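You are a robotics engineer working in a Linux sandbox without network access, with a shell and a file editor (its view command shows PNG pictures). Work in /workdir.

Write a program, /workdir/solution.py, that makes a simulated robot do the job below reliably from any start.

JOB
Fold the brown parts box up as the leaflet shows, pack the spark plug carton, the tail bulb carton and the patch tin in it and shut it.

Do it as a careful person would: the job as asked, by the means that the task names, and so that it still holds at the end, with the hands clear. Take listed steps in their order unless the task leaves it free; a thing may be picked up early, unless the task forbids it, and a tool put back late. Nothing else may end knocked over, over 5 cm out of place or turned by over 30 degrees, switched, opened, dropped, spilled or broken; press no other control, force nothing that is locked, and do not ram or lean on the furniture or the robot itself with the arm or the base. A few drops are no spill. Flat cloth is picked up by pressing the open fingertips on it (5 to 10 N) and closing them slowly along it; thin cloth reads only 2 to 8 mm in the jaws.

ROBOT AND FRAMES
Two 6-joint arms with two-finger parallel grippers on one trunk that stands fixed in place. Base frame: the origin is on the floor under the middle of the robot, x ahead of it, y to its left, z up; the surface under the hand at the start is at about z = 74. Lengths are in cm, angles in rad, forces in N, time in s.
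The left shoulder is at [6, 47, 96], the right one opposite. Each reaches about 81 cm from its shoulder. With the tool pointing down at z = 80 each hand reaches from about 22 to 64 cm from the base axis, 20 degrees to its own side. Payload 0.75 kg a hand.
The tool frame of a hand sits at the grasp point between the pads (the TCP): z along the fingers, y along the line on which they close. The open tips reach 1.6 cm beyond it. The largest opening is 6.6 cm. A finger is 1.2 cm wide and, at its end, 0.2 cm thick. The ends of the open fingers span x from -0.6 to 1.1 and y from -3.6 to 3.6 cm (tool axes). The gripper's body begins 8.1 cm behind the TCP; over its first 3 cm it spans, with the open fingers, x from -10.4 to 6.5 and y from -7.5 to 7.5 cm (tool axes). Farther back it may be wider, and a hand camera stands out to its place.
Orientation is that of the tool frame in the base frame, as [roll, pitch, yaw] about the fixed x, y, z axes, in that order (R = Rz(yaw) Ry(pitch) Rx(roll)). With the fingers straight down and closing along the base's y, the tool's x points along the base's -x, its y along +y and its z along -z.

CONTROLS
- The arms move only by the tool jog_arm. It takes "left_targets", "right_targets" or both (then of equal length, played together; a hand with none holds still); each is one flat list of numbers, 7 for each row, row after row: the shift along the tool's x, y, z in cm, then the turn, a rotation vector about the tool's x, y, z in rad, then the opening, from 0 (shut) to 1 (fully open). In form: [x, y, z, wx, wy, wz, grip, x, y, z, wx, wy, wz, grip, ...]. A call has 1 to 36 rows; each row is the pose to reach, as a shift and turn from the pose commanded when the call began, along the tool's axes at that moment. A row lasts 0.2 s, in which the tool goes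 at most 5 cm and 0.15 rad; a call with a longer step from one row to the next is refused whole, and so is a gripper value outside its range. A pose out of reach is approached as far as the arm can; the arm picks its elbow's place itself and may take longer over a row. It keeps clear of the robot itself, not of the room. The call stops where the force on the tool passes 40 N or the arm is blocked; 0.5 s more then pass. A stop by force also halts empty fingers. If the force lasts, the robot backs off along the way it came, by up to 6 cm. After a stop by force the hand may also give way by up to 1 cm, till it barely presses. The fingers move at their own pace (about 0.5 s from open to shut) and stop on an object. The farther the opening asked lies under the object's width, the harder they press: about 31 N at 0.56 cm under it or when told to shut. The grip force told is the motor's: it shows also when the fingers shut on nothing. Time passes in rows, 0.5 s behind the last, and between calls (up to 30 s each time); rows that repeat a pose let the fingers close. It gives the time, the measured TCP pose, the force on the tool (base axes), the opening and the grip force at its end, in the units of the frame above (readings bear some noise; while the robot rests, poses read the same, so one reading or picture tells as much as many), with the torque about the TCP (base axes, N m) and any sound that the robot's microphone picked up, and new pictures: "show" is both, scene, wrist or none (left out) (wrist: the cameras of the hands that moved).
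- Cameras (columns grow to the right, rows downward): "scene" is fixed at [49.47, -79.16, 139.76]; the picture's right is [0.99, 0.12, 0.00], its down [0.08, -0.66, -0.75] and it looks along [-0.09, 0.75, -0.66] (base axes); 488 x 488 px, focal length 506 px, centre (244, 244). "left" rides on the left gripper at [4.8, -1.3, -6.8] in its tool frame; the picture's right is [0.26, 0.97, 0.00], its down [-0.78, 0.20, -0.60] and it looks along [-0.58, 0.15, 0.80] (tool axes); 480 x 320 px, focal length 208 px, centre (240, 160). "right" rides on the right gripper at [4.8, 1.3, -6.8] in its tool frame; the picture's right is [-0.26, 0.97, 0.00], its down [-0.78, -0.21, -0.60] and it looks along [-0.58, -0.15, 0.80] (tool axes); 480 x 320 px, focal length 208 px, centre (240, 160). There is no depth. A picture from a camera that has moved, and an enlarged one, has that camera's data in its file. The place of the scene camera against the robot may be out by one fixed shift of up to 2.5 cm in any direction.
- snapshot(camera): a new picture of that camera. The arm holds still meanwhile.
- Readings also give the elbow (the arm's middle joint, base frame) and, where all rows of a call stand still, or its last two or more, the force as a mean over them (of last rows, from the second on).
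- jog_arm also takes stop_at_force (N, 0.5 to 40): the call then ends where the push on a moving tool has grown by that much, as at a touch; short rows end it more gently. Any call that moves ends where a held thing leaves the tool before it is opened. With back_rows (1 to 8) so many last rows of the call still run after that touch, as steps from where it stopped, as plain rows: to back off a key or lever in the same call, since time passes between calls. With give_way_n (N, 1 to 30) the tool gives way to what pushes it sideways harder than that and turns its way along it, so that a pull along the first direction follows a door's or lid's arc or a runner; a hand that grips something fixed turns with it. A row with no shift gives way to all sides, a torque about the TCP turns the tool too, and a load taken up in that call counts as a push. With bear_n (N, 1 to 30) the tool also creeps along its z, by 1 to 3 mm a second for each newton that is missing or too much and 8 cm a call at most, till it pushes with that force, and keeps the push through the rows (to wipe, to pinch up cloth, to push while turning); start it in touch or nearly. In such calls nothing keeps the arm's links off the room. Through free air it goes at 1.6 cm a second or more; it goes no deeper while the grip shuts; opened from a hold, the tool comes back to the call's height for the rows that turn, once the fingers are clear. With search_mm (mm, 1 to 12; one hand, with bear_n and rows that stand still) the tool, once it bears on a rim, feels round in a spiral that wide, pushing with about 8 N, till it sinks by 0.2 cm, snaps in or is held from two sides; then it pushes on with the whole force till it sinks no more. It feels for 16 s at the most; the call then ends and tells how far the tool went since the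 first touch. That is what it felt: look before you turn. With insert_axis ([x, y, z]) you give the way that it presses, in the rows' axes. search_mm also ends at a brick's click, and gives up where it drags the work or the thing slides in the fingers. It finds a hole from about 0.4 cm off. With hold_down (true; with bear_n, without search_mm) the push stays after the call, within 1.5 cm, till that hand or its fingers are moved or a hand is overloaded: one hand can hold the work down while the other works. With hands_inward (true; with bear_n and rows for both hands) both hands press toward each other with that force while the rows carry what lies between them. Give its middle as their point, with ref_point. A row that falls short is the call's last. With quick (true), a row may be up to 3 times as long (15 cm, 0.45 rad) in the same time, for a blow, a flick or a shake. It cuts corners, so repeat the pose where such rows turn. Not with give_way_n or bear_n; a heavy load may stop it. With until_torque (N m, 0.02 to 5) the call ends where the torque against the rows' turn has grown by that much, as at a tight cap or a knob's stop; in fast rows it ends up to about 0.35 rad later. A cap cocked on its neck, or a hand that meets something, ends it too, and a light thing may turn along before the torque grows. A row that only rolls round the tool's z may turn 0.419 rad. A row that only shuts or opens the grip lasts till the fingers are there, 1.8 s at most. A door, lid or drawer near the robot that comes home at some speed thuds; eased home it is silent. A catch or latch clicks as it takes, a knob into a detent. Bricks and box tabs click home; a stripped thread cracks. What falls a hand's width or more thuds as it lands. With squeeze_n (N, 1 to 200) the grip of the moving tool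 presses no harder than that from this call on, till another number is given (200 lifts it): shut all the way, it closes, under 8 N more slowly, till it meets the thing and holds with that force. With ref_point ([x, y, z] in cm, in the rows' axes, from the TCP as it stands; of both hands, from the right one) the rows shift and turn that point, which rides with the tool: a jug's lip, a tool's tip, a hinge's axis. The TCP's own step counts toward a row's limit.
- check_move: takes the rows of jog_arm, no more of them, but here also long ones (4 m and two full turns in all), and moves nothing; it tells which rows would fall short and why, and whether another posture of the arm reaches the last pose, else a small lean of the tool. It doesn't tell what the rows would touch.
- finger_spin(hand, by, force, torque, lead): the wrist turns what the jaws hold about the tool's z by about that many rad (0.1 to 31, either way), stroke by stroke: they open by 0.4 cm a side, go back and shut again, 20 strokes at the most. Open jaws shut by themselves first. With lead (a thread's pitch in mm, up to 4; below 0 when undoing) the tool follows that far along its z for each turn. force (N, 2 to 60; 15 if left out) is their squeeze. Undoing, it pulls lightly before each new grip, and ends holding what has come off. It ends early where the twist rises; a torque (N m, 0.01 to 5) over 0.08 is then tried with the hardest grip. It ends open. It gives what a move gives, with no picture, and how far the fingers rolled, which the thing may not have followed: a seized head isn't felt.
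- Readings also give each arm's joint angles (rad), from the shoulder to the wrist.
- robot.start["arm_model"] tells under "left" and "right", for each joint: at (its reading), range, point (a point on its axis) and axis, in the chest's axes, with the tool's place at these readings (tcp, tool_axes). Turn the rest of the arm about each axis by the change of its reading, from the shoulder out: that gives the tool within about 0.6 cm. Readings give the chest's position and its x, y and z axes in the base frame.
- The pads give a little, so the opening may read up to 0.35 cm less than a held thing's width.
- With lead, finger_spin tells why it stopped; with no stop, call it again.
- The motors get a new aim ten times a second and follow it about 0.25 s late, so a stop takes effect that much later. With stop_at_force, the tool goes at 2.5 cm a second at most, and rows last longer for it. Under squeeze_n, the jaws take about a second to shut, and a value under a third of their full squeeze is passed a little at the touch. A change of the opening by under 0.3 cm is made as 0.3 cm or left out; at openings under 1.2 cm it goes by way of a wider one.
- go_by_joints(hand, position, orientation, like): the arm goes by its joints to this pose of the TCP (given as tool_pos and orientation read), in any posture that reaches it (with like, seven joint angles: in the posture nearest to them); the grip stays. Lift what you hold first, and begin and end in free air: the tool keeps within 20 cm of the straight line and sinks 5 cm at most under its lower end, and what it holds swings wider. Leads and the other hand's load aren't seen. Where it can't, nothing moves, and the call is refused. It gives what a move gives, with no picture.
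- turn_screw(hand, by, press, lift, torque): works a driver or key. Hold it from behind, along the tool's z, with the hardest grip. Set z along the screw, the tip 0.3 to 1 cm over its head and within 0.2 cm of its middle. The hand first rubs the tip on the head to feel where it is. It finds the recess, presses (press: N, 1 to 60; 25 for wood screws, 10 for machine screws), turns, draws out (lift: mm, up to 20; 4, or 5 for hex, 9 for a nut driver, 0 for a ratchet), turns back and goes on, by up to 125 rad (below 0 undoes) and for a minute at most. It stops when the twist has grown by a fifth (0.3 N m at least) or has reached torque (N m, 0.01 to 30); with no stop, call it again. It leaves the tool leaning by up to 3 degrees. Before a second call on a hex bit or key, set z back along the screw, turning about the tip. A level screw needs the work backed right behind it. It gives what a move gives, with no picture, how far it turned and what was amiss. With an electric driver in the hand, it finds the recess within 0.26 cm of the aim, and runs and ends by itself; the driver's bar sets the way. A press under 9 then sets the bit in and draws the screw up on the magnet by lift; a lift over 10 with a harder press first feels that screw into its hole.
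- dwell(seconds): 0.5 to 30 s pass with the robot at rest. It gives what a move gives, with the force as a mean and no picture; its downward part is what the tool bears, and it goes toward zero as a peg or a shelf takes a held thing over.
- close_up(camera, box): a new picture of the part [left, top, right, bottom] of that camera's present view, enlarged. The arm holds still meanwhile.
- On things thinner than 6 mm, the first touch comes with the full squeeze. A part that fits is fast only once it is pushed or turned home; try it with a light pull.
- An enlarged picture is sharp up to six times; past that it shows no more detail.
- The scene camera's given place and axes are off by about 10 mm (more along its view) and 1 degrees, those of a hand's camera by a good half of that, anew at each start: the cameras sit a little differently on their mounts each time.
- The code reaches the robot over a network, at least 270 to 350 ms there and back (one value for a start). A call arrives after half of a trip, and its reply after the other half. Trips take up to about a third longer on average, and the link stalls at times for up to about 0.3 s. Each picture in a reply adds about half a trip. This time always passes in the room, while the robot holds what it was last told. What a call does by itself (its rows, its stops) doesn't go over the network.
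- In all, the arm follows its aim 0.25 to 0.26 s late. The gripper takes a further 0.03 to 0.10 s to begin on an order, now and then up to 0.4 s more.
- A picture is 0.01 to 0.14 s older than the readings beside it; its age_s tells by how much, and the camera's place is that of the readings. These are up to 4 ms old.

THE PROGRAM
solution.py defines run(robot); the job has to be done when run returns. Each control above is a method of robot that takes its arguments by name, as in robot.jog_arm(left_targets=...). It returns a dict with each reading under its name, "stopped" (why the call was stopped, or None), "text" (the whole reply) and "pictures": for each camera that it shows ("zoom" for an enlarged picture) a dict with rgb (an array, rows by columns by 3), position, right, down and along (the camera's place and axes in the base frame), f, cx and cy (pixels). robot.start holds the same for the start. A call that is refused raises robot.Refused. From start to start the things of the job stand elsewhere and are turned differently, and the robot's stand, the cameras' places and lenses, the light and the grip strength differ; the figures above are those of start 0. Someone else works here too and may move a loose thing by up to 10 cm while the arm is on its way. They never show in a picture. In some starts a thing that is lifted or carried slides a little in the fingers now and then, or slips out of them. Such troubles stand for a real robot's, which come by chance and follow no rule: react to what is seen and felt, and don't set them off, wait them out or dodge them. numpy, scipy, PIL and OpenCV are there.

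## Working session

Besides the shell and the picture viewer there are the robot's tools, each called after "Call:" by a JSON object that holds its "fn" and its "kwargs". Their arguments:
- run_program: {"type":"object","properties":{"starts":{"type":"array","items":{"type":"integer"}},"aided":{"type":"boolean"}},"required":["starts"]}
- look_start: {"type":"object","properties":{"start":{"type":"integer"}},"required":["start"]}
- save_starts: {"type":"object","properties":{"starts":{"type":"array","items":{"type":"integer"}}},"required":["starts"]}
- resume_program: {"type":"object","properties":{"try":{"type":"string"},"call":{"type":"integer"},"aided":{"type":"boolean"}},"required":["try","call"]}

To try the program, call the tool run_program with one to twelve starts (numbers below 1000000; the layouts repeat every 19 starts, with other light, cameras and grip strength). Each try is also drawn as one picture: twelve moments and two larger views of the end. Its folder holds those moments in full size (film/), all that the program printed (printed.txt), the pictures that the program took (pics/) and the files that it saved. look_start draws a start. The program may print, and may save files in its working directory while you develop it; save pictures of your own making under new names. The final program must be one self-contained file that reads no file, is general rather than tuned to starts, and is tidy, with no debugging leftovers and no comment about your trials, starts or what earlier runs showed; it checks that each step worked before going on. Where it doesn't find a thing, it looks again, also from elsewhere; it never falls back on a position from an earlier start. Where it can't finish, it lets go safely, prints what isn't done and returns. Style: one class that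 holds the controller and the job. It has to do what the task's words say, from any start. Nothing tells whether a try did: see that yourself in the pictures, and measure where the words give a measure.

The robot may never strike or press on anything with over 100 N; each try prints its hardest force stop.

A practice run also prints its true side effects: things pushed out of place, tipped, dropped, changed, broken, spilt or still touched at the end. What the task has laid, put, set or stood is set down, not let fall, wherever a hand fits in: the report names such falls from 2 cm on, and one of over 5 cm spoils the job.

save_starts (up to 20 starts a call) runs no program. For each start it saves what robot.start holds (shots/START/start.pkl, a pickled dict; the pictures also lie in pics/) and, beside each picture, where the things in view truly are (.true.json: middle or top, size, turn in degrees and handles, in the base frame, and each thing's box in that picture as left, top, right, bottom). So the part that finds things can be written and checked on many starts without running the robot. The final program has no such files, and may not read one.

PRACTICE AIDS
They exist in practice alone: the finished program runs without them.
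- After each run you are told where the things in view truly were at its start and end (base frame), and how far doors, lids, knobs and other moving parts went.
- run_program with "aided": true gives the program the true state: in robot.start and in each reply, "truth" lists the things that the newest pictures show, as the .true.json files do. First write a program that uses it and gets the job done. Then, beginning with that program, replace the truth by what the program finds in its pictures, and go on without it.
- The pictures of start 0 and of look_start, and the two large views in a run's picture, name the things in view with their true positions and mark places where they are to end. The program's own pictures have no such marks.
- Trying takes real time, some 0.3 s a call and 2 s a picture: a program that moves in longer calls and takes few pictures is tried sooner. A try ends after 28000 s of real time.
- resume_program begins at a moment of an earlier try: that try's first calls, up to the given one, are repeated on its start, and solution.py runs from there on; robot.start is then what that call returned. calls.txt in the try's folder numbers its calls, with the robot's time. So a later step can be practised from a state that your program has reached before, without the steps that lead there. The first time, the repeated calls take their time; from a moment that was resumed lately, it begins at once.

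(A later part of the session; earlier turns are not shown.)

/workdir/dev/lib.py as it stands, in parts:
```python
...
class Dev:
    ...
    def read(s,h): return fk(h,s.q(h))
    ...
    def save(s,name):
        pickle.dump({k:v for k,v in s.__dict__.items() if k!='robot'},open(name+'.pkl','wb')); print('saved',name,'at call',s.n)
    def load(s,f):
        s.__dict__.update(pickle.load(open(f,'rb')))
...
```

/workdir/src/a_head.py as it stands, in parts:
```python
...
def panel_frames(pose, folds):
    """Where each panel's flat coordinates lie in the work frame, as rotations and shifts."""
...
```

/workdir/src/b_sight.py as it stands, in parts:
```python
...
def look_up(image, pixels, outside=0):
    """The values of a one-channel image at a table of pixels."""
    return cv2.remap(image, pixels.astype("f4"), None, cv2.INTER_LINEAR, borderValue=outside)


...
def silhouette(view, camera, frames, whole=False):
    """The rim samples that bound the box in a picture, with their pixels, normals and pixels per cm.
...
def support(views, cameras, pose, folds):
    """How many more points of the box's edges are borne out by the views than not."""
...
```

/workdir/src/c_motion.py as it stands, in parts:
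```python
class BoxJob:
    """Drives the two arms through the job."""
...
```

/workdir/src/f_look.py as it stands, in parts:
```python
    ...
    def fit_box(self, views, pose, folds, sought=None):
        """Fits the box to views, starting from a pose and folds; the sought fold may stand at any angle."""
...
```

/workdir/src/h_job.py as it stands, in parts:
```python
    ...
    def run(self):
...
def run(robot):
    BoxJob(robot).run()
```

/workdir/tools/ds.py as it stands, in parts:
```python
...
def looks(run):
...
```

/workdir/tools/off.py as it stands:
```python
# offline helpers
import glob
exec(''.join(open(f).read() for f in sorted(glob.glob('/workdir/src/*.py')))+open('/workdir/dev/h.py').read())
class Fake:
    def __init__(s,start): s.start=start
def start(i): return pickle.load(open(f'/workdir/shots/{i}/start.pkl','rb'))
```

```bash
cd /workdir; for s in 2 9 7; do echo "--- $s"; awk '/== +fold_front/,/== +fold_lid_flaps/' runs/080_start$s/log.txt | sed -E 's/pose \[[^]]*\] //; s/  +/ /g; s/ n?[nf][fb]e=[-0-9?\/]+//g; s/box\(.*\)//' | awk '/look \(.front/{f=1} f' | head -24 | cut -c1-190; done
```

```text
--- 2
368 look ('front',) moved 0.2 err [-0.27 -0.06 -0.32] share 1.00 [252] front=36/35 top=0/5 inner=20/15 ns=88/85 fs=86/86
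369 r [ 7.19 5.42 -47.94 5.52] in [7.25 5.4 ] out [10.93 1.29] w 5.52 sh 0.5 F [ 1 -1 1] front=35 top=5 inner=15 ns=85 fs=86 t0
370 r [ -1.56 8.86 -47.94 5.52] in [-1.36 8.65] out [2.33 4.56] w 5.5 sh 0.3 F [ 2 -3 1] front=90 top=9 inner=19 ns=85 fs=85 t0
371 r [ -3.7 3.8 -13.39 4.32] in [-3.83 4.28] out [0.26 3.22] w 4.23 sh -0.2 F [-1 -1 5] front=90 top=60 inner=55 ns=86 fs=86 t0
374 r [-2.5 0.9 0. 2.9] in [-2.79 1.06] out [0.45 1.04] w 3.24 sh 0.1 F [ 2 -3 3] front=88 top=75 inner=77 ns=88 fs=88 t0
375 STOPPED stopped in row 4 (right hand): the held thing left the tool; the comma [[-0.2, 0.9, -0.1], [0.3, -0.5, 0.6]]
376 r [-0.7 0.8 0. 2. ] in [-1.8 0.9] out [0.11 0.89] w 1.91 sh -0.3 F [-3 3 -2] front=89 top=76 inner=92 ns=88 fs=88 t0
377 r [-0.33 0.85 0. 1. 0. 0. 0. ] in [-0.85 0.93] out [-0.01 0.93] w 0.84 sh 0.3 F [-3 3 0] front=90 top=71 inner=109 ns=88 fs=88 t0
378 r [-0.33 0.85 -5. 1. 0. 0. 0. ] in [-0.77 0.9 ] out [0.08 0.83] w 0.85 sh 1.7 F [0 1 0] front=90 top=71 inner=109 ns=88 fs=88 t4
379 r [-0.33 0.85 5. 1. 8. 0. 0. ] in [-0.54 0.85] out [0.34 0.92] w 0.89 sh 0.1 F [ 4 -5 16] front=90 top=71 inner=109 ns=88 fs=88 t0
380 r [-0.33 0.85 -6. 1. 0. 0. 0. ] in [-0.48 0.82] out [0.36 0.74] w 0.85 sh 1.7 F [-2 1 0] front=90 top=71 inner=109 back=-2 ns=88 fs=88 t4
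381 r [-0.33 0.85 6. 1. 8. 0. 0. ] in [-0.47 0.64] out [0.44 0.74] w 0.92 sh -0.2 F [ 3 -5 13] front=90 top=72 inner=109 ns=88 fs=88 t0
382 r [-0.33 0.85 -7. 1. 0. 0. 0. ] in [-0.63 0.73] out [0.22 0.63] w 0.85 sh 1.7 F [-2 2 0] front=90 top=72 inner=109 ns=88 fs=88 t6
383 r [-0.33 0.85 7. 1. 8. 0. 0. ] in [-0.51 0.59] out [0.41 0.7 ] w 0.93 sh -0.9 F [ 2 -4 11] front=90 top=72 inner=109 ns=88 fs=88 t0
384 r [-0.33 0.85 -8. 1. 0. 0. 0. ] in [-0.7 0.63] out [0.14 0.51] w 0.85 sh 1.1 F [-2 3 -1] front=90 top=71 inner=109 ns=88 fs=88 t7
385 r [-0.33 0.85 8. 1. 8. 0. 0. ] in [-0.55 0.51] out [0.38 0.63] w 0.94 sh -3.1 F [ 3 -5 8] front=90 top=71 inner=109 ns=88 fs=88 t0
386 r [-0.33 0.85 -9. 1. 0. 0. 0. ] in [-0.49 0.58] out [0.34 0.45] w 0.84 sh 1.6 F [-3 3 0] front=90 top=70 inner=110 ns=88 fs=88 t8
387 r [-0.33 0.85 9. 1. 8. 0. 0. ] in [-0.63 0.44] out [0.35 0.59] w 0.99 sh -5.0 F [ 2 -5 8] front=90 top=70 inner=110 ns=88 fs=88 t0
388 r [ -0.33 0.85 -10. 1. 0. 0. 0. ] in [-0.64 0.53] out [0.19 0.39] w 0.84 sh 1.4 F [-2 3 0] front=90 top=70 inner=110 ns=88 fs=88 t9
389 r [-0.33 0.85 10. 1. 8. 0. 0. ] in [-0.66 0.5 ] out [0.36 0.67] w 1.03 sh -4.6 F [ 3 -7 9] front=90 top=69 inner=111 ns=88 fs=88 t1
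390 r [-0.33 0.9 0. 1. 0. 0. 0. ] in [-0.58 0.57] out [0.26 0.58] w 0.84 sh 1.3 F [-3 3 -1] front=90 top=69 inner=111 ns=88 fs=88 t0
391 r [-3. 12. -8.75 6.58] in [-2.96 11.31] out [ 3.51 10.38] w 6.54 sh 0.2 F [-2 2 -2] front=52 top=42 inner=66 ns=85 fs=86 t0
393 look () moved 1.7 err [-0.21 -0.05 -0.04] share 1.00 [91, 250, 261, 190] front=53/52 top=37/42 inner=67/66 ns=88/85 fs=86/86
400 look ('front',) moved 0.2 err [-0.33 0.08 -0.05] share 1.00 [250] front=54/52 top=37/42 inner=67/66 ns=89/85 fs=87/86
--- 9
351 look ('front',) moved 0.2 err [0.13 0.55 0.92] share 1.00 [137] front=36/35 top=0/16 inner=15/1 ns=82/82 fs=86/85
352 l [ 7.19 5.42 -47.94 5.52] in [7.3 5.34] out [10.98 1.26] w 5.49 sh 0.4 F [2 0 2] front=35 top=16 ns=82 fs=85 t0
354 l [ -1.56 8.86 -47.94 5.52] in [-1.31 8.77] out [2.34 4.7 ] w 5.47 sh 0.1 F [ 2 -3 1] front=89 top=22 inner=4 ns=82 fs=85 t0
355 l [ -3.7 3.8 -13.39 4.32] in [-3.88 4.47] out [0.25 3.41] w 4.27 sh -0.2 F [ 1 -3 6] front=91 top=43 inner=70 ns=83 fs=85 t0
358 l [-2.5 0.9 0. 2.9] in [-3.39 1.81] out [0.11 1.75] w 3.5 sh 0.1 F [ 1 -1 8] front=90 top=44 inner=100 ns=85 fs=85 t0
359 l [-0.7 0.8 0. 2. ] in [-2.21 1.72] out [-0.11 1.69] w 2.1 sh 0.8 F [-1 1 3] front=89 top=49 inner=113 ns=87 fs=87 t0
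360 l [-0.33 0.85 0. 1. 0. 0. 0. ] in [-1.25 1.64] out [-0.43 1.62] w 0.82 sh 0.8 F [-2 3 0] front=91 top=58 inner=122 ns=88 fs=88 t2
361 l [-0.33 0.85 -5. 1. 0. 0. 0. ] in [-1.12 1.61] out [-0.3 1.53] w 0.82 sh 1.9 F [-2 1 3] front=90 top=58 inner=121 ns=88 fs=88 t6
362 l [-0.33 0.85 5. 1. 8. 0. 0. ] in [-1. 1.5] out [-0.16 1.56] w 0.85 sh -0.0 F [ 3 -3 18] front=90 top=60 inner=120 ns=88 fs=88 t0
363 l [-0.33 0.85 -6. 1. 0. 0. 0. ] in [-0.98 1.52] out [-0.16 1.42] w 0.82 sh 2.1 F [-2 2 4] front=90 top=60 inner=120 back=-2 ns=88 fs=88 t6
364 l [-0.33 0.85 6. 1. 8. 0. 0. ] in [-0.96 1.47] out [-0.11 1.55] w 0.86 sh -0.3 F [ 4 -5 18] front=90 top=60 inner=119 ns=88 fs=88 t0
365 l [-0.33 0.85 -7. 1. 0. 0. 0. ] in [-1.05 1.56] out [-0.24 1.45] w 0.82 sh 1.8 F [-2 2 2] front=90 top=60 inner=119 ns=88 fs=88 t7
366 l [-0.33 0.85 7. 1. 8. 0. 0. ] in [-0.98 1.31] out [-0.09 1.4 ] w 0.9 sh -0.2 F [ 2 -4 17] front=90 top=61 inner=119 ns=88 fs=88 t0
367 l [-0.33 0.85 -8. 1. 0. 0. 0. ] in [-0.93 1.51] out [-0.12 1.39] w 0.82 sh 1.4 F [-3 2 -1] front=90 top=60 inner=119 ns=88 fs=88 t8
368 l [-0.33 0.85 8. 1. 8. 0. 0. ] in [-0.95 1.26] out [-0.05 1.38] w 0.91 sh -1.1 F [ 3 -5 16] front=90 top=61 inner=119 ns=88 fs=88 t0
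369 l [-0.33 0.85 -9. 1. 0. 0. 0. ] in [-0.96 1.37] out [-0.15 1.24] w 0.82 sh 1.6 F [-3 2 1] front=90 top=60 inner=119 back=-2 ns=88 fs=88 t9
370 l [-0.33 0.85 9. 1. 8. 0. 0. ] in [-0.96 1.16] out [-0.01 1.3 ] w 0.96 sh -2.6 F [ 4 -6 13] front=90 top=61 inner=119 ns=88 fs=88 t0
371 l [ -0.33 0.85 -10. 1. 0. 0. 0. ] in [-0.81 1.27] out [-0.01 1.13] w 0.82 sh 1.4 F [-3 2 0] front=90 top=60 inner=119 ns=88 fs=88 t10
372 l [-0.33 0.85 10. 1. 8. 0. 0. ] in [-0.9 0.98] out [0.1 1.14] w 1.02 sh -3.8 F [ 3 -6 12] front=90 top=61 inner=118 ns=88 fs=88 t0
373 l [-0.33 0.9 0. 1. 0. 0. 0. ] in [-0.85 1.12] out [-0.03 1.11] w 0.82 sh 1.8 F [-4 4 -2] front=90 top=60 inner=119 ns=88 fs=88 t1
374 l [-3. 12. -8.75 6.58] in [-3.17 11.98] out [ 3.34 10.98] w 6.59 sh 0.4 F [-2 4 -1] front=52 top=34 inner=69 ns=82 fs=85 t0
376 look () moved 2.1 err [0.18 0.41 0.71] share 0.99 [-57, 195, 187, 8] front=50/52 top=59/34 inner=39/69 ns=83/82 fs=86/85
388 look () moved 0.4 err [0.26 0.59 0.38] share 1.01 [211] front=43/44 top=55/32 inner=39/67 ns=82/82 fs=87/85
396 look ('front',) moved 0.3 err [0.27 0.32 0.41] share 1.00 [108] front=40/44 top=55/32 inner=39/67 ns=82/82 fs=87/85
--- 7
417 look ('front',) moved 0.3 err [0.08 0.15 0.46] share 0.99 [163] front=36/34 top=0/17 inner=16/1 ns=85/84 fs=87/87
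418 l [ 7.19 5.42 -47.94 5.52] in [7.41 5.34] out [11.1 1.21] w 5.54 sh 0.2 F [ 1 -1 1] front=34 top=17 ns=84 fs=87 t0
420 l [ -1.56 8.86 -47.94 5.52] in [-1.16 9.42] out [2.54 5.3 ] w 5.54 sh 0.2 F [ 2 -3 1] front=86 top=23 inner=4 ns=84 fs=86 t0
421 l [ -3.7 3.8 -13.39 4.32] in [-4.15 5.2 ] out [0.17 4.08] w 4.46 sh -0.3 F [ 2 -1 5] front=90 top=84 inner=12 ns=89 fs=88 t0
424 l [-2.5 0.9 0. 2.9] in [-3.09 2.18] out [0.04 2.14] w 3.13 sh -0.0 F [ 1 -2 5] front=90 top=98 inner=46 ns=91 fs=91 t0
425 l [-0.7 0.8 0. 2. ] in [-2.26 2.07] out [-0.06 2.04] w 2.2 sh 0.1 F [-3 4 0] front=90 top=98 inner=60 ns=91 fs=91 t0
426 l [-0.33 0.85 0. 1. 0. 0. 0. ] in [-1.98 2.25] out [0.06 2.21] w 2.05 sh -1.2 F [-3 4 0] front=89 top=97 inner=63 ns=91 fs=91 t0
427 l [-0.33 0.85 -5. 1. 0. 0. 0. ] in [-1.76 2.29] out [0.17 2.09] w 1.94 sh 0.8 F [-2 4 -1] front=89 top=94 inner=67 ns=91 fs=90 t1
428 l [-0.33 0.85 5. 1. 8. 0. 0. ] in [-1.63 1.99] out [0.45 2.14] w 2.09 sh -1.1 F [ 4 -6 15] front=90 top=89 inner=72 ns=89 fs=89 t0
429 l [-0.33 0.85 -6. 1. 0. 0. 0. ] in [-1.06 2.16] out [0.08 2.03] w 1.15 sh 1.7 F [-2 2 2] front=90 top=70 inner=104 ns=89 fs=89 t0
430 l [-0.33 0.85 6. 1. 8. 0. 0. ] in [-1.03 1.89] out [0.16 2. ] w 1.19 sh -0.4 F [ 4 -7 15] front=90 top=69 inner=107 ns=88 fs=89 t0
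431 l [-0.33 0.85 -7. 1. 0. 0. 0. ] in [-0.77 1.93] out [0.05 1.83] w 0.83 sh 2.0 F [-3 3 0] front=90 top=72 inner=108 ns=88 fs=88 t7
432 NOTE heard: click, click
432 l [-0.33 0.85 7. 1. 8. 0. 0. ] in [-0.87 1.74] out [0.07 1.85] w 0.94 sh -0.7 F [ 4 -7 14] front=90 top=80 inner=101 ns=89 fs=89 t0
433 l [-0.33 0.9 0. 1. 0. 0. 0. ] in [-0.86 1.77] out [-0.03 1.76] w 0.83 sh 1.5 F [-2 2 -1] front=90 top=79 inner=101 ns=89 fs=89 t0
437 look () moved 0.2 err [0.24 0. 0.59] share 0.98 [185, 57, 66, 136] front=90/90 top=88/79 inner=92/100 ns=88/89 fs=90/89
437 done fold_front t0
437 saved fold_front
437 == fold_lid_flaps t=1038
```

```bash
cd /workdir; for s in 0 1 3 4 6 8 10; do echo "--- $s"; awk '/== +fold_front/,/== +fold_lid_flaps/' runs/080_start$s/log.txt | grep -E "heard|-3.7 +3.8|-2.5 +0.9 |-0.7 +0.8|-0.33 +0.85 +0\. |-0.33 +0.9 |WITHDRAW" | sed -E 's/^ *([0-9]+) +[lr] \[ *([-0-9.]+) +([-0-9.]+)[^]]*\] in (\[[^]]*\]).* w ([0-9.]+).*top=([0-9]+)\?? inner=([0-9]+).*/\1:z\4w\5 \6\/\7;/; s/ +/ /g; s/NOTE heard://' | tr '\n' ' ' | cut -c1-900; echo; done
```

```text
--- 0
524:z[-3.73 4.52]w4.21 88/26; 527:z[-2.69 1.2 ]w2.78 98/58; 528:z[-2.27 1.19]w2.34 93/67; 529:z[-1.16 1.45]w0.83 71/109; 533  click, click 534:z[-0.95 1.11]w0.82 81/100; 

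--- 1
356:z[-3.8 4.22]w4.28 95/14; 359:z[-2.92 1.37]w3.14 99/50; 360:z[-2.23 1.29]w2.3 96/63; 361:z[-1.76 1.37]w1.9 85/80; 365  click, click 366:z[-0.87 1.1 ]w0.85 80/100; 

--- 3
353:z[-3.89 4.33]w4.3 96/12; 356:z[-2.99 1.37]w3.1 98/52; 357:z[-2.32 1.34]w2.33 96/63; 358:z[-1.72 1.44]w2.0 87/77; 362  click, click 363:z[-0.87 1.1 ]w0.85 80/101; 

--- 4
422:z[-3.8 4.27]w4.33 78/39; 425:z[-2.88 1.35]w2.88 98/56; 426:z[-2.3 1.32]w2.32 97/63; 427:z[-1.72 1.51]w1.9 84/81; 430  click, click 432:z[-0.71 1.14]w0.82 79/101; 

--- 6
452:z[-3.87 4.35]w4.3 76/33; 455:z[-3. 1.44]w3.13 98/52; 456:z[-2.16 1.36]w2.25 96/64; 457:z[-1.76 1.52]w1.87 85/80; 461  click, click 462:z[-1.01 1.24]w0.84 80/100; 

--- 8
383:z[-3.87 4.33]w4.33 96/12; 386:z[-2.88 1.41]w3.02 98/53; 387:z[-2.22 1.36]w2.3 96/64; 388:z[-1.7 1.44]w1.88 83/82; 392  click, click 393:z[-0.73 1.17]w0.82 80/100; 

--- 10
413:z[-3.93 4.45]w4.25 94/12; 416:z[-2.97 1.42]w3.08 98/52; 417:z[-2.22 1.37]w2.24 94/66; 418:z[-1.81 1.59]w1.76 81/86; 422  click, click 423:z[-0.91 1.12]w0.84 80/100; 
```

```bash
cd /workdir; for s in 1 4 7 8 6; do echo "--- $s"; awk '/== +fold_lid_flaps/,/== +raise_back/' runs/080_start$s/log.txt | grep -E "look \('|STOPPED.*force|WITHDRAW" | sed -E "s/ moved.*share [0-9.]+ \[[^]]*\]//; s/ (front|top|inner|ns|fs|nfe|nbe|ffe|fbe)=[-0-9?\/]+//g; s/look \('([a-z]).* ([a-z])[a-z]*',\)/\1\2/; s/look \('flap',\)/fl/; s/STOPPED stopped in (row [0-9]+).*\[\[/STOP \1 [[/; s/box\(.*//" | tr '\n' ';' | cut -c1-1500; echo; done
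```

```text
--- 1
383 nw;395 nw nw=27/26;404 nw nw=54/53;414 nw nw=88/94;420 STOP row 2 [[0.8, 0.2, -0.2], [-0.5, -0.9, 8.9]];420 WITHDRAW nw=159 ;436 nw nw=97/101;439 fw nw=97/101;449 fw nw=97/101 fw=21/24;460 fw nw=97/101 fw=45/43;471 fw nw=98/101 fw=92/89;474 fl nw=98/101 fw=92/89;486 fl flap=24/27 nw=98/101 fw=92/89;498 fl flap=18/52 nw=97/101 fw=92/89;510 fl flap=18/56 nw=97/101 fw=92/89;519 fl flap=17/57 nw=96/101 fw=92/89;531 fl flap=22/58 nw=96/101 fw=93/89;543 fl flap=22/59 nw=95/101 fw=93/89;555 fl flap=24/60 nw=94/101 fw=93/89;567 fl flap=23/61 nw=94/101 fw=92/89;580 fl flap=23/62 nw=93/101 fw=92/89;593 fl flap=24/62 nw=93/101 fw=93/89;605 fl flap=23/63 nw=92/101 fw=93/89;611 WITHDRAW flap=63 nw=101 fw=89 ;618 nw flap=23/63 nw=96/101 fw=92/89;621 fw flap=23/63 nw=97/101 fw=92/89;624 fl flap=67/63 nw=97/101 fw=92/89;

--- 4
450 nw nw=-6/0;465 nw;478 nw nw=-6/0;490 nw nw=-7/0;501 nw nw=29/28;512 nw nw=58/56;519 STOP row 7 [[-0.7, -0.3, -0.1], [-2.6, -1.2, 9.5]];519 WITHDRAW nw=96 ;526 nw nw=78/96;536 nw nw=78/97;558 nw nw=78/100;568 nw nw=78/101;579 nw nw=78/102;588 nw nw=101/102;591 fw nw=101/102;602 fw nw=102/102 fw=17/26;612 fw nw=103/102 fw=50/48;621 fw nw=104/102 fw=94/92;624 fl nw=105/102 fw=94/92;637 fl flap=21/28 nw=105/102 fw=94/92;651 fl flap=18/45 nw=105/102 fw=85/92;660 fl flap=14/48 nw=105/102 fw=85/92;681 fl flap=22/32 nw=105/102 fw=87/92;690 fl flap=18/44 nw=105/102 fw=83/92;704 fl flap=18/49 nw=105/102 fw=81/92;715 fl flap=17/54 nw=105/102 fw=81/92;728 fl flap=17/55 nw=105/102 fw=81/92;742 fl flap=17/55 nw=105/102 fw=82/92;753 fl flap=17/57 nw=106/102 fw=83/92;764 fl flap=17/57 nw=106/102 fw=82/92;771 WITHDRAW flap=58 nw=102 fw=92 ;778 nw flap=18/58 nw=100/102 fw=95/92;781 fw flap=18/58 nw=101/102 fw=95/92;784 fl flap=59/58 nw=102/102 fw=95/92;

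--- 7
451 nw;466 nw nw=29/29;475 nw nw=56/56;482 STOP row 8 [[0.5, 0.0, -0.2], [-2.5, 0.0, 9.7]];482 WITHDRAW nw=96 ;489 nw nw=95/95;492 fw nw=94/95;502 fw nw=93/95 fw=29/26;513 fw nw=94/95 fw=44/42;523 fw nw=94/95 fw=90/88;534 fw nw=95/95 fw=96/95;537 fl nw=94/95 fw=96/95;553 fl flap=24/26 nw=95/95 fw=96/95;562 fl flap=44/45 nw=94/95 fw=96/95;

--- 8
411 nw;426 nw nw=29/29;434 STOP row 2 [[0.8, 0.4, 0.3], [-0.9, -0.7, 7.0]];434 WITHDRAW nw=76 ;441 nw nw=55/54;449 STOP row 2 [[-0.1, 0.1, 0.5], [0.2, -1.8, 9.0]];449 WITHDRAW nw=142 ;466 nw nw=93/92;469 fw nw=94/92 fw=4/0;480 fw nw=94/92 fw=18/23;490 fw nw=95/92 fw=44/42;501 fw nw=96/92 fw=90/89;512 fw nw=96/92 fw=96/95;515 fl nw=97/92 fw=96/95;530 fl flap=26/26 nw=97/91 fw=96/95;539 fl flap=49/52 nw=97/91 fw=96/95;

--- 6
478 nw;488 nw nw=25/28;497 nw nw=53/53;507 nw nw=88/92;517 nw nw=80/97;528 nw nw=80/99;538 nw nw=96/102;541 fw nw=96/102;555 fw nw=96/102 fw=16/21;565 fw nw=96/102 fw=42/42;575 fw nw=96/102 fw=90/87;584 fw nw=96/102 fw=95/94;587 fl nw=96/102 fw=94/94;597 fl nw=96/102 fw=94/94;613 fl flap=24/26 nw=96/102 fw=94/94;624 fl flap=50/50 nw=96/102 fw=93/94;
```

```bash
cd /workdir; cat tools/ds.py tools/v2.py tools/at.py; head -5 runs/080_start4/calls.txt | cut -c1-200; ls runs/080_start4/pics | head -5; ls runs/080_start4/pics | wc -l; nproc; free -g | head -2
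```

```text
# dataset of looks from a run folder
exec(open('/workdir/tools/off.py').read())
import json,re
from PIL import Image
SH={'ns':'near side','fs':'far side','nfe':'near front ear','nbe':'near back ear','ffe':'far front ear','fbe':'far back ear','nw':'near wing','fw':'far wing'}
def pic(f):
    j=json.load(open(f[:-4]+'.json')); j={k:(np.array(v) if isinstance(v,list) else v) for k,v in j.items()}; j['rgb']=np.array(Image.open(f).convert('RGB')); return j
def looks(run):
    R='/workdir/runs/'+run; st=start(int(run.split('start')[1])%19 if 0 else int(run.split('start')[1])); d=Dev(Fake(st)); 
    raw=BoxJob(Fake(st)); d.load(R+'/calibrate.pkl'); base=dict(d.reply); m=d.mirror
    mount={}
    for arm in d.arms:
        d.reply=st; q=d.joints(arm); rd=links(arm.shoulder,q); p=st['pictures'][arm.name]
        ax=Rotation.from_matrix(np.stack([p['right'],p['down'],p['along']],1)).as_matrix()
        mount[arm.name]=((m*p['position']-rd.pos)@rd.rot, rd.rot.T@(m[:,None]*ax))
    calls=[(int(l.split()[0]),l.split()[3]) for l in open(R+'/calls.txt') if l.split()[3] in('snapshot','close_up')]
    files=sorted(f for f in glob.glob(R+'/pics/*.png') if not os.path.basename(f).startswith('000'))
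    assert len(files)==len(calls),(len(files),len(calls))
    at={c[0]:f for c,f in zip(calls,files)}; prev=dict.fromkeys(PANELS,0.); ppose=None
    for l in open(R+'/printed.txt'):
        g=re.match(r"\s*(\d+) look (\(.*?\)) moved .*?pose \[(.*?)\] err \[(.*?)\]",l)
        if not g: continue
        n=int(g[1]); pose=vec(*g[3].split()); est=dict.fromkeys(PANELS,0.); tru=dict(est)
        for k,a,b in re.findall(r"(\w+)=(-?\d+)/(-?\d+)",l): est[SH.get(k,k)]=float(a); tru[SH.get(k,k)]=float(b)
        while n in at and not(at[n].endswith('zoom.png') and n-1 not in at) and n-1 in at: n-=1
        if n+1 in at and at[n].endswith('zoom.png') and not at[n+1].endswith(('zoom.png','scene.png')):
            p=pic(at[n+1]); name=at[n+1].split('_')[-1][:-4]; arm=next(a for a in d.arms if a.name==name)
            ax=m[:,None]*Rotation.from_matrix(np.stack([p['right'],p['down'],p['along']],1)).as_matrix()
            rot=ax@mount[name][1].T; pos=m*p['position']-rot@mount[name][0]; q=posture(arm.shoulder,pos,rot)
            if q is not None:
                q=q*(vec(-1,1,1,-1,1,-1) if arm.side>0 else 1); d.reply=dict(base); d.reply[name+'_joint angles']=[q[0],q[1],0,*q[2:]]; d.reply[name+'_width']=6.6
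                yield Record(d=d,n=int(g[1]),run=run,sought=eval(g[2]),pose=pose,ppose=pose if ppose is None or norm(pose-ppose)>3 else ppose,est=est,true=tru,prev=prev,files=(at[n],at[n+1]),views=[d.view_of(pic(at[n])),d.view_of(p,arm)])
        prev=tru; ppose=pose
if __name__=='__main__':
    for r in ('077_start11','077_start0','077_start2','077_start5'):
        for L in looks(r): print(r,L.n,L.sought,[(round(L.est[s]),round(L.true[s])) for s in L.sought],os.path.basename(L.files[1]))
_n=__name__; __name__='x'
exec(open('/workdir/tools/ds.py').read())
for r in sys.argv[1:]:
    for L in looks(r):
        name=L.sought[0] if L.sought else None
        t=time.time(); folds={**L.true,name:L.prev[name]} if name else L.true
        f=BoxJob.fit_box(L.d,L.views,L.ppose,folds,name)
        bad={n:(round(f.folds[n]),L.true[n]) for n in PANELS if abs(f.folds[n]-L.true[n])>3 and n!=name}
        print(r,L.n,name,*(('true',L.true[name],'old',L.est[name],'new %.0f +-%.1f'%(f.folds[name],f.fold_doubt[name]),'***' if abs(f.folds[name]-L.true[name])>3 else '') if name else ()),'share %.2f sup %d'%(f.share,f.support),(f.pose-L.pose).round(1),bad,'%.1fs'%(time.time()-t),flush=True)
# at.py run call... : picture files taken by the looks that ended at these calls
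import sys,glob,os
def files(run):
    R='/workdir/runs/'+run
    calls=[int(l.split()[0]) for l in open(R+'/calls.txt') if l.split()[3] in('snapshot','close_up')]
    fs=sorted((f for f in glob.glob(R+'/pics/*.png') if not os.path.basename(f).startswith('000')),key=lambda f:int(os.path.basename(f).split('_')[0]))
    return dict(zip(calls[-len(fs):],fs))
if __name__=='__main__':
    at=files(sys.argv[1])
    print(' '.join(at[n] for c in sys.argv[2:] for n in (int(c)-1,int(c)) if n in at))
1 4.6 s jog_arm
2 4.9 s snapshot
3 7.7 s close_up
4 8.4 s close_up
5 9.0 s close_up
000_left.json
000_left.png
000_right.json
000_right.png
000_scene.json
428
2
               total        used        free      shared  buff/cache   available
Mem:               3           0           3           0           0           3
```

```bash
cd /workdir; cat tools/off.py; sed -i "s#/printed.txt#/log.txt#" tools/ds.py; cat > tools/mkds.py <<'E'
# mkds.py run... : pickles the looks of runs (views without derived images are rebuilt on load)
_n=__name__; __name__='x'
exec(open('/workdir/tools/ds.py').read())
for r in sys.argv[1:]:
    Ls=list(looks(r)); print(r,len(Ls),sum(bool(L.sought) for L in Ls),flush=True)
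E
time python3 tools/mkds.py 080_start4
```

```text
# offline helpers
import glob
exec(''.join(open(f).read() for f in sorted(glob.glob('/workdir/src/*.py')))+open('/workdir/dev/h.py').read())
class Fake:
    def __init__(s,start): s.start=start
def start(i): return pickle.load(open(f'/workdir/shots/{i}/start.pkl','rb'))
080_start4 6 2
real	0m0.835s
user	0m0.861s
sys	0m0.093s
```

```bash
cd /workdir; ls shots | tr '\n' ' '; grep -c " look " runs/080_start4/log.txt; grep " look " runs/080_start4/log.txt | sed -n 20,22p | cut -c1-200; sed -n 130,136p runs/080_start4/calls.txt; ls runs/080_start4/pics/*.png | sed -n 60,70p; python3 tools/at.py 080_start4 498 651
```

```text
0 1 10 11 12 13 14 15 16 17 18 2 3 4 5 6 7 8 9 83
293 look () moved 0.3 pose [ 38.3  10.9 180.6] err [ 0.67 -0.18 -0.44] share 0.98 [163] ns=84/84 nfe=-9/-10 nbe=-9/-10 fs=71/69
297 look ('far side',) moved 0.1 pose [ 38.3  11.  180.5] err [ 0.73 -0.12 -0.49] share 1.00 [248] ns=84/84 nfe=-10/-10 nbe=-9/-10 fs=71/69
308 look ('far side',) moved 0.2 pose [ 38.1  11.  180.6] err [ 0.71 -0.17 -0.4 ] share 0.99 [283] ns=83/84 nfe=-10/-10 nbe=-9/-10 fs=87/85 ffe=-10/-11 fbe=-10/-11
130 251.9 s snapshot
131 256.4 s jog_arm
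132 261.1 s jog_arm
133 261.5 s close_up
134 262.0 s snapshot
135 264.6 s jog_arm
136 265.8 s jog_arm
runs/080_start4/pics/268_zoom.png
runs/080_start4/pics/269_left.png
runs/080_start4/pics/285_zoom.png
runs/080_start4/pics/286_left.png
runs/080_start4/pics/297_zoom.png
runs/080_start4/pics/298_left.png
runs/080_start4/pics/308_zoom.png
runs/080_start4/pics/309_left.png
runs/080_start4/pics/321_zoom.png
runs/080_start4/pics/322_left.png
runs/080_start4/pics/336_zoom.png
/workdir/runs/080_start4/pics/710_left.png /workdir/runs/080_start4/pics/711_zoom.png
```

```bash
cd /workdir; R=runs/080_start4; grep -cE "snapshot|close_up" $R/calls.txt; ls $R/pics/*.png | wc -l; ls $R/pics/*.png | head -14 | xargs -n1 basename | tr '\n' ' '; echo; grep -E "snapshot|close_up" $R/calls.txt | head -12 | tr '\n' ' '; echo; ls $R/pics/*.png | tail -4 | xargs -n1 basename | tr '\n' ' ';  grep -E "snapshot|close_up" $R/calls.txt | tail -4; tail -1 $R/calls.txt; tail -2 $R/log.txt | cut -c1-100; cat $R/pics/269_left.json
```

```text
211
214
000_left.png 000_right.png 000_scene.png 002_scene.png 003_zoom.png 004_zoom.png 005_zoom.png 008_left.png 010_left.png 013_left.png 015_left.png 018_left.png 021_left.png 023_left.png 
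2 4.9 s snapshot 3 7.7 s close_up 4 8.4 s close_up 5 9.0 s close_up 7 13.4 s snapshot 9 17.8 s snapshot 11 21.2 s snapshot 13 25.8 s snapshot 15 30.3 s snapshot 17 33.6 s snapshot 19 38.0 s snapshot 21 41.1 s snapshot 
981_zoom.png 982_left.png 994_zoom.png 995_left.png 931 2123.1 s snapshot
940 2141.9 s close_up
941 2142.4 s snapshot
945 2172.9 s close_up
945 2172.9 s close_up
941 saved shut
945 END back=90? lid=91? flap=89? ns=60? nfe=-7 nbe=169? nw=98? fw=92? box(40.0,1.1,181)t0
{"position": [49.19, 19.07, 90.15], "right": [0.9682, 0.2463, -0.0422], "down": [0.2172, -0.746, 0.6296], "along": [0.1236, -0.6187, -0.7758], "f": 208.4, "cx": 240.0, "cy": 160.0, "age_s": 0.038}
```

```bash
cd /workdir; python3 - <<'E'
s=open('tools/ds.py').read()
s=s.replace("files=sorted(f for f in glob.glob(R+'/pics/*.png') if not os.path.basename(f).startswith('000'))","files=sorted((f for f in glob.glob(R+'/pics/*.png') if not os.path.basename(f).startswith('000')),key=lambda f:int(os.path.basename(f).split('_')[0]))")
open('tools/ds.py','w').write(s)
E
time python3 tools/mkds.py 080_start4; time python3 tools/v2.py 080_start4 | grep -E '\*\*\*|\{.+\}' | cut -c1-170 | head -50
```

```text
080_start4 78 55
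080_start4 342 near front ear true -10.0 old 104.0 new 104 +-6.0 *** share 0.91 sup 107 [ 0.  -0.1 -0.1] {} 0.9s
080_start4 478 near wing true 0.0 old -6.0 new -6 +-3.1 *** share 0.97 sup 310 [0.  0.  0.1] {} 1.0s
080_start4 490 near wing true 0.0 old -7.0 new -6 +-3.1 *** share 0.99 sup 311 [-0. -0.  0.] {} 1.0s
080_start4 526 near wing true 96.0 old 78.0 new 78 +-0.7 *** share 0.99 sup 345 [-0.  0.  0.] {} 1.0s
080_start4 536 near wing true 97.0 old 78.0 new 78 +-0.9 *** share 0.98 sup 322 [ 0. -0. -0.] {} 1.0s
080_start4 558 near wing true 100.0 old 78.0 new 78 +-0.7 *** share 0.98 sup 341 [-0.  -0.1  0.1] {} 1.0s
080_start4 568 near wing true 101.0 old 78.0 new 78 +-0.7 *** share 0.98 sup 332 [-0. -0.  0.] {} 1.0s
080_start4 579 near wing true 102.0 old 78.0 new 78 +-0.8 *** share 0.99 sup 323 [ 0.  -0.1 -0. ] {} 1.0s
080_start4 591 far wing true 0.0 old 0.0 new -2 +-1.7  share 1.00 sup 242 [ 0. -0. -0.] {'front': (96, 90.0)} 0.8s
080_start4 602 far wing true 26.0 old 17.0 new 26 +-2.6  share 0.99 sup 220 [ 0.  -0.   0.1] {'front': (97, 90.0)} 0.8s
080_start4 612 far wing true 48.0 old 50.0 new 51 +-1.3  share 0.98 sup 229 [-0.  -0.   0.1] {'front': (97, 90.0)} 0.8s
080_start4 621 far wing true 92.0 old 94.0 new 94 +-1.1  share 0.98 sup 213 [ 0. -0. -0.] {'front': (99, 90.0)} 0.8s
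080_start4 637 flap true 28.0 old 21.0 new 20 +-3.4 *** share 0.95 sup 81 [-0.1 -0.  -0. ] {} 0.6s
080_start4 651 flap true 45.0 old 18.0 new 42 +-2.7 *** share 0.97 sup 77 [-0.3 -0.5 -0.2] {'far wing': (88, 92.0)} 0.6s
080_start4 681 flap true 32.0 old 22.0 new 22 +-3.6 *** share 0.92 sup 73 [ 0.  -0.1 -0. ] {} 0.6s
080_start4 781 far wing true 92.0 old 95.0 new 95 +-1.3  share 1.01 sup 158 [0. 0. 0.] {'front': (96, 90.0)} 0.8s
080_start4 815 back true 18.0 old 17.0 new 20 +-2.9  share 0.47 sup -6 [-0.4 -0.2 -0.4] {'near side': (65, 59.0), 'far side': (94, 89.0)} 0.7s
real	0m5.031s
user	0m4.587s
sys	0m0.518s

real	0m51.405s
user	0m51.462s
sys	0m0.140s
```

```bash
cd /workdir; cat > tools/ov.py <<'E'
# ov.py run call out [name=angle ...]: overlay of the true (green) and estimated (red) model on a look's pictures
_n=__name__; __name__='x'
exec(open('/workdir/tools/ds.py').read())
def overlay(L,states,scale=1.6):
    ims=[]
    for k,(view,f) in enumerate(zip(L.views,L.files)):
        im=cv2.resize(np.array(Image.open(f).convert('RGB')),None,fx=scale,fy=scale,interpolation=cv2.INTER_CUBIC)
        for (cams,pose,folds),col in zip(states,((0,255,0),(255,0,0))):
            rim=silhouette(view,cams[k],panel_frames(pose,folds),whole=True)
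            for p,i in zip(rim.pixels,rim.inner): cv2.circle(im,tuple(int(v) for v in (p+.5)*scale),1,col if not i else (col[0],col[1],255),-1)
        ims.append(im)
    h=max(i.shape[0] for i in ims); return np.hstack([np.pad(i,((0,h-i.shape[0]),(0,0),(0,0))) for i in ims])
if _n=='__main__':
    L=next(L for L in looks(sys.argv[1]) if L.n==int(sys.argv[2]))
    f=BoxJob.fit_box(L.d,L.views,L.pose,L.true)
    Image.fromarray(overlay(L,[(f.cameras,f.pose,L.true),(f.cameras,f.pose,L.est)])).save(sys.argv[3])
    for n in L.sought: print([(a,*[int(support([v],[c],f.pose,{**f.folds,n:a})) for v,c in zip(L.views,f.cameras)]) for a in range(0,125,6)])
E
python3 tools/ov.py 080_start4 536 /tmp/a.png
```

```text
[(0, 97, 94), (6, 96, 105), (12, 98, 101), (18, 99, 99), (24, 100, 101), (30, 97, 102), (36, 96, 102), (42, 98, 104), (48, 98, 101), (54, 98, 101), (60, 98, 103), (66, 103, 105), (72, 111, 112), (78, 141, 177), (84, 134, 143), (90, 147, 158), (96, 146, 168), (102, 133, 143), (108, 134, 140), (114, 131, 140), (120, 131, 139)]
```

View /tmp/a.png

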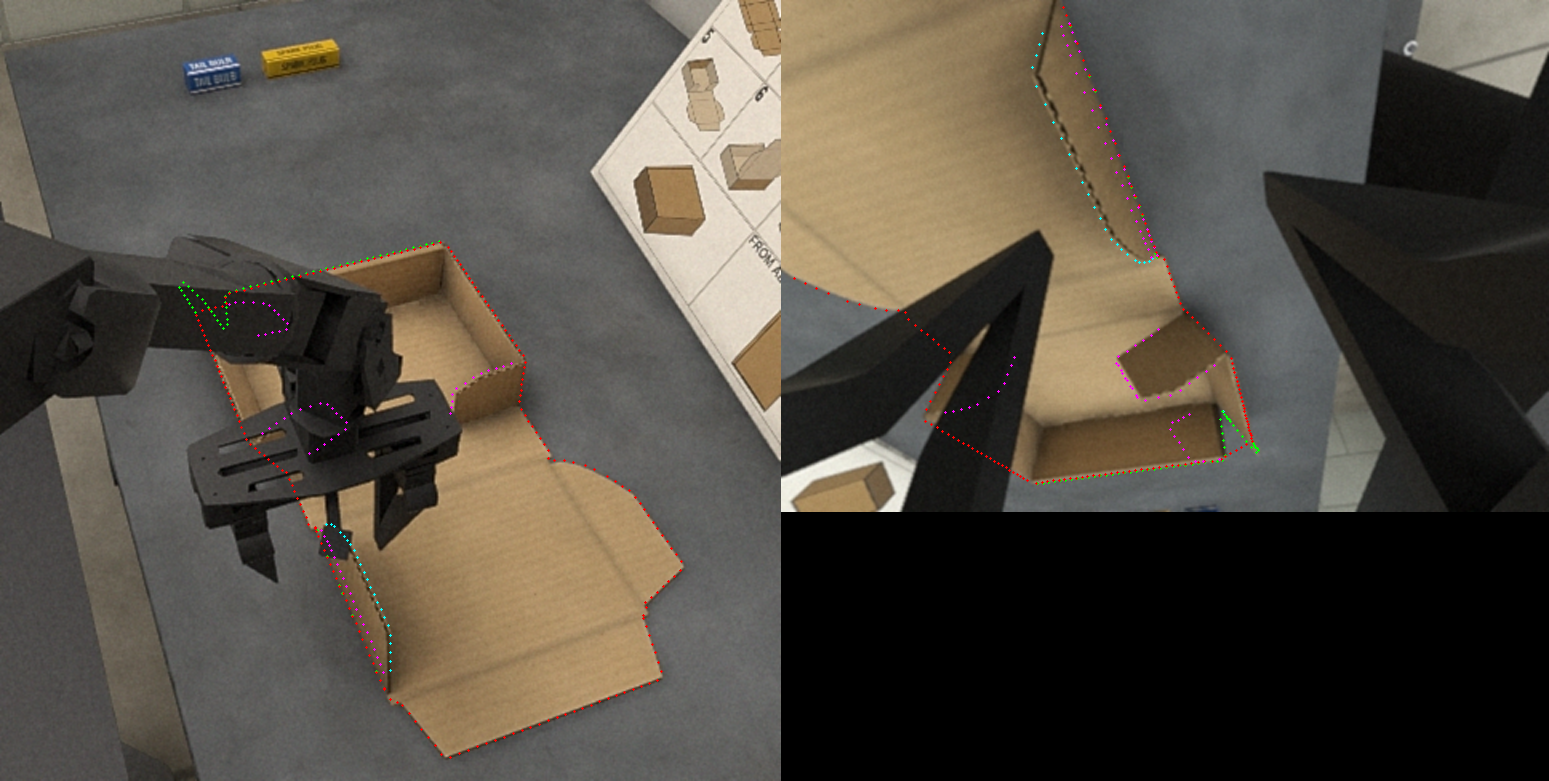

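```bash
cd /workdir; cat > tools/b1.py <<'E'
# caches the profiles across all edges for every angle of the sought fold
_n=__name__; __name__='x'
exec(open('/workdir/tools/ds.py').read())
import gzip
for r in sys.argv[1:]:
    out=[]
    for L in looks(r):
        if not L.sought: continue
        name=L.sought[0]
        if L.true['near side']<70 and L.true['far side']>70: continue
        if 'side' in name and L.true[name]<60 and L.n%3: continue
        f=BoxJob.fit_box(L.d,L.views,L.pose,L.true)
        A=list(range(-32 if 'ear' in name else 0,125,4)); H=[]
        for a in A:
            fr=panel_frames(f.pose,{**f.folds,name:a}); V=[]
            for v,c in zip(L.views,f.cameras):
                rim=silhouette(v,c,fr,whole=True)
                if not len(rim.index): continue
                line=rim.pixels[:,None]+(rim.normals*rim.scale[:,None])[:,None]*np.linspace(-.48,.48,13)[:,None]
                V.append(dict(p=rim.pixels.astype('f2'),s=rim.scale.astype('f2'),i=rim.inner,l=look_up(v.light,line).astype('f2'),b=(look_up(v.brown,line)*255).astype('u1'),h=look_up(v.hidden,line,1)>.1))
            H.append(V)
        out.append(dict(run=r,n=L.n,name=name,true=L.true[name],prev=L.prev[name],A=A,H=H))
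    pickle.dump(out,open(f'/tmp/b1_{r}.pkl','wb')); print(r,len(out),flush=True)
E
(python3 tools/b1.py 080_start{0,1,2,3,4,5} & python3 tools/b1.py 080_start{6,7,8,9,10,12}; wait); du -ch /tmp/b1_* | tail -1
```

```text
080_start0 25
080_start6 33
080_start1 13
080_start7 31
080_start2 31
080_start8 33
080_start3 32
080_start4 15
080_start9 28
080_start5 13
080_start10 39
080_start12 29
274M	total
```

```bash
cd /workdir; cat > tools/b2.py <<'E'
import pickle,glob,numpy as np,sys
def dens(v,sig):
    p=v['p'].astype('f4'); d=((p[:,None]-p)**2).sum(2)/(v['s'].astype('f4')[:,None]*sig)**2
    return 1/np.exp(-.5*d).sum(1)
def score(v,var):
    l=v['l'].astype('f4')[:,3:10]; B=v['b']/255; b=B[:,3:10]; ok=~v['h'][:,3:10].any(1)
    inner=np.ptp(l,1)/var.get('c',.24)
    if var.get('both'): inner=inner.clip(0,1)*np.minimum(B[:,var['both']],B[:,-1-var['both']])
    e=np.where(v['i'],inner,b[:,0]-b[:,-1]).clip(0,1)
    w=dens(v,var['sig']) if 'sig' in var else 1
    return ((2*e-var.get('pen',1))*w)@ok
V={'old':{},'both3':{'both':3},'both1':{'both':1},'d.3':{'sig':.3},'d.45':{'sig':.45},'b1d.3':{'both':1,'sig':.3},'b1d.45':{'both':1,'sig':.45},'b3d.45':{'both':3,'sig':.45},'b1d.45c.35':{'both':1,'sig':.45,'c':.35}}
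if len(sys.argv)>1: V=eval(sys.argv[1])
bad={k:[] for k in V}; mar={k:[] for k in V}; N=0
for f in sorted(glob.glob('/tmp/b1_*.pkl')):
    for L in pickle.load(open(f,'rb')):
        if 'ear' in L['name']: continue
        N+=1; A=np.array(L['A'])
        for k,var in V.items():
            s=np.array([sum(score(v,var) for v in H) for H in L['H']]); a=A[s.argmax()]; near=abs(A-L['true'])<=7
            if abs(a-L['true'])>7: bad[k].append(f"{L['run'][9:]}:{L['n']} {L['name']} {L['true']:.0f}>{a}")
            mar[k].append((s[near].max()-s[abs(A-L['true'])>12].max())/np.ptp(s))
for k in V: print(k,len(bad[k]),'of',N,'margin pct',np.percentile(mar[k],[2,5,15,50]).round(2),'; '.join(bad[k][:14]))
E
time python3 tools/b2.py
```

```text
old 11 of 185 margin pct [-0.03  0.09  0.21  0.4 ] 10:475 far wing 0>12; 10:487 far wing 23>12; 10:532 flap 26>16; 10:582 flap 36>20; 3:440 far wing 32>24; 3:490 flap 24>16; 5:201 far side 0>16; 6:555 far wing 21>12; 8:192 far side 20>12; 8:469 far wing 0>12; 8:480 far wing 23>12
both3 11 of 185 margin pct [-0.03  0.08  0.21  0.39] 10:475 far wing 0>12; 10:487 far wing 23>12; 10:532 flap 26>16; 10:582 flap 36>20; 3:440 far wing 32>24; 3:490 flap 24>16; 5:201 far side 0>16; 6:555 far wing 21>12; 8:192 far side 20>12; 8:469 far wing 0>12; 8:480 far wing 23>12
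both1 11 of 185 margin pct [-0.03  0.08  0.21  0.39] 10:475 far wing 0>12; 10:487 far wing 23>12; 10:532 flap 26>16; 10:582 flap 36>20; 3:440 far wing 32>24; 3:490 flap 24>16; 5:201 far side 0>16; 6:555 far wing 21>12; 8:192 far side 20>12; 8:469 far wing 0>12; 8:480 far wing 23>12
d.3 0 of 185 margin pct [0.13 0.19 0.28 0.47] 
d.45 0 of 185 margin pct [0.13 0.18 0.28 0.47] 
b1d.3 0 of 185 margin pct [0.12 0.18 0.27 0.46] 
b1d.45 0 of 185 margin pct [0.12 0.18 0.27 0.46] 
b3d.45 0 of 185 margin pct [0.12 0.18 0.27 0.47] 
b1d.45c.35 0 of 185 margin pct [0.12 0.18 0.26 0.47] 
real	1m22.774s
user	1m22.757s
sys	0m0.088s
```

```bash
cd /workdir; sed "s/if 'ear' in L\['name'\]: continue/if 'ear' not in L['name']: continue/" tools/b2.py > /tmp/b3.py; python3 /tmp/b3.py "{'old':{},'d.35':{'sig':.35},'b1':{'sig':.35,'both':1}}"; grep -n "STOPPED.*force" -B4 runs/080_start8/log.txt | sed -E 's/  +/ /g' | cut -c1-170 | head -24
```

```text
old 14 of 137 margin pct [-0.24 -0.06  0.23  0.46] 0:296 near front ear -9>112; 1:258 near front ear -6>108; 10:123 near side 0>12; 10:135 near side 20>12; 4:342 near front ear -10>104; 5:326 near front ear -11>32; 5:345 near front ear -8>28; 5:365 near front ear -9>28; 6:488 near wing 28>20; 6:517 near wing 97>80; 6:528 near wing 99>80; 8:287 near back ear -12>-20; 9:117 near side 21>8; 9:289 near back ear -6>-32
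d.35 11 of 137 margin pct [-0.3  -0.01  0.24  0.49] 0:296 near front ear -9>112; 1:258 near front ear -6>108; 3:381 near wing 0>-8; 4:342 near front ear -10>112; 5:326 near front ear -11>32; 5:345 near front ear -8>88; 5:365 near front ear -9>88; 6:478 near wing 0>-8; 7:324 near back ear -4>-32; 8:287 near back ear -12>-20; 9:289 near back ear -6>8
b1 7 of 137 margin pct [-0.    0.03  0.24  0.5 ] 3:381 near wing 0>-8; 4:342 near front ear -10>32; 5:326 near front ear -11>116; 5:365 near front ear -9>100; 6:478 near wing 0>-8; 8:287 near back ear -12>-20; 9:289 near back ear -6>8
181-427 r [ 1.09 3.27 -2.6 6.6 ] in [-2.39 3.66] out [4.2 3.37] w 6.6 sh 0.8 F [0 0 1] nw=29 box(42.4,-1.5,180)t0
182-430 r [ 1.09 0.15 -2.6 6.6 20. ] in [-1.97 0.21] out [ 4.55 -0.07] w 6.53 sh 1.0 F [-3 -3 23] nw=29 box(42.4,-1.5,180)t0
183-431 r [-2.21 0.3 0. 5.7 20. ] in [-1.93 0.2 ] out [3.77 0.22] w 5.7 sh -0.1 F [ 1 0 23] nw=29 box(42.3,-1.5,180)t0
184-432 r [-1.93 0.3 38. 4.43 16.83 0. 3.63] in [-1.92 0.33] out [1.05 2.54] w 3.7 sh 0.3 F [ 6 5 26] nw=94 box(42.3,-1.5,180)t0
185:434 STOPPED stopped in row 2 (right hand): the force on the tool passed its limit [[0.8, 0.4, 0.3], [-0.9, -0.7, 7.0]]
--
200-442 r [-0. 4.69 -2.6 6.6 ] in [-3.23 4.56] out [3.16 4.26] w 6.4 sh 0.7 F [1 0 2] nw=54 box(43.3,-0.9,183)t0
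201-445 r [-0. 0.15 -2.6 6.6 20. ] in [-3.27 0.32] out [3.19 0.03] w 6.47 sh 0.9 F [-7 -2 20] nw=54 box(43.3,-0.9,183)t0
202-446 r [-3.3 0.3 0. 5.7 20. ] in [-3.15 0.29] out [2.7 0.31] w 5.85 sh -0.1 F [ 2 2 23] nw=54 box(43.2,-0.9,183)t0
203-447 r [-3.15 0.3 38. 1.54 16.83 0. 1.44] in [-3.12 0.41] out [-1.98 1.27] w 1.43 sh 0.7 F [13 9 31] nw=156 box(43.2,-0.9,183)t0
204:449 STOPPED stopped in row 2 (right hand): the force on the tool passed its limit [[-0.1, 0.1, 0.5], [0.2, -1.8, 9.0]]
```

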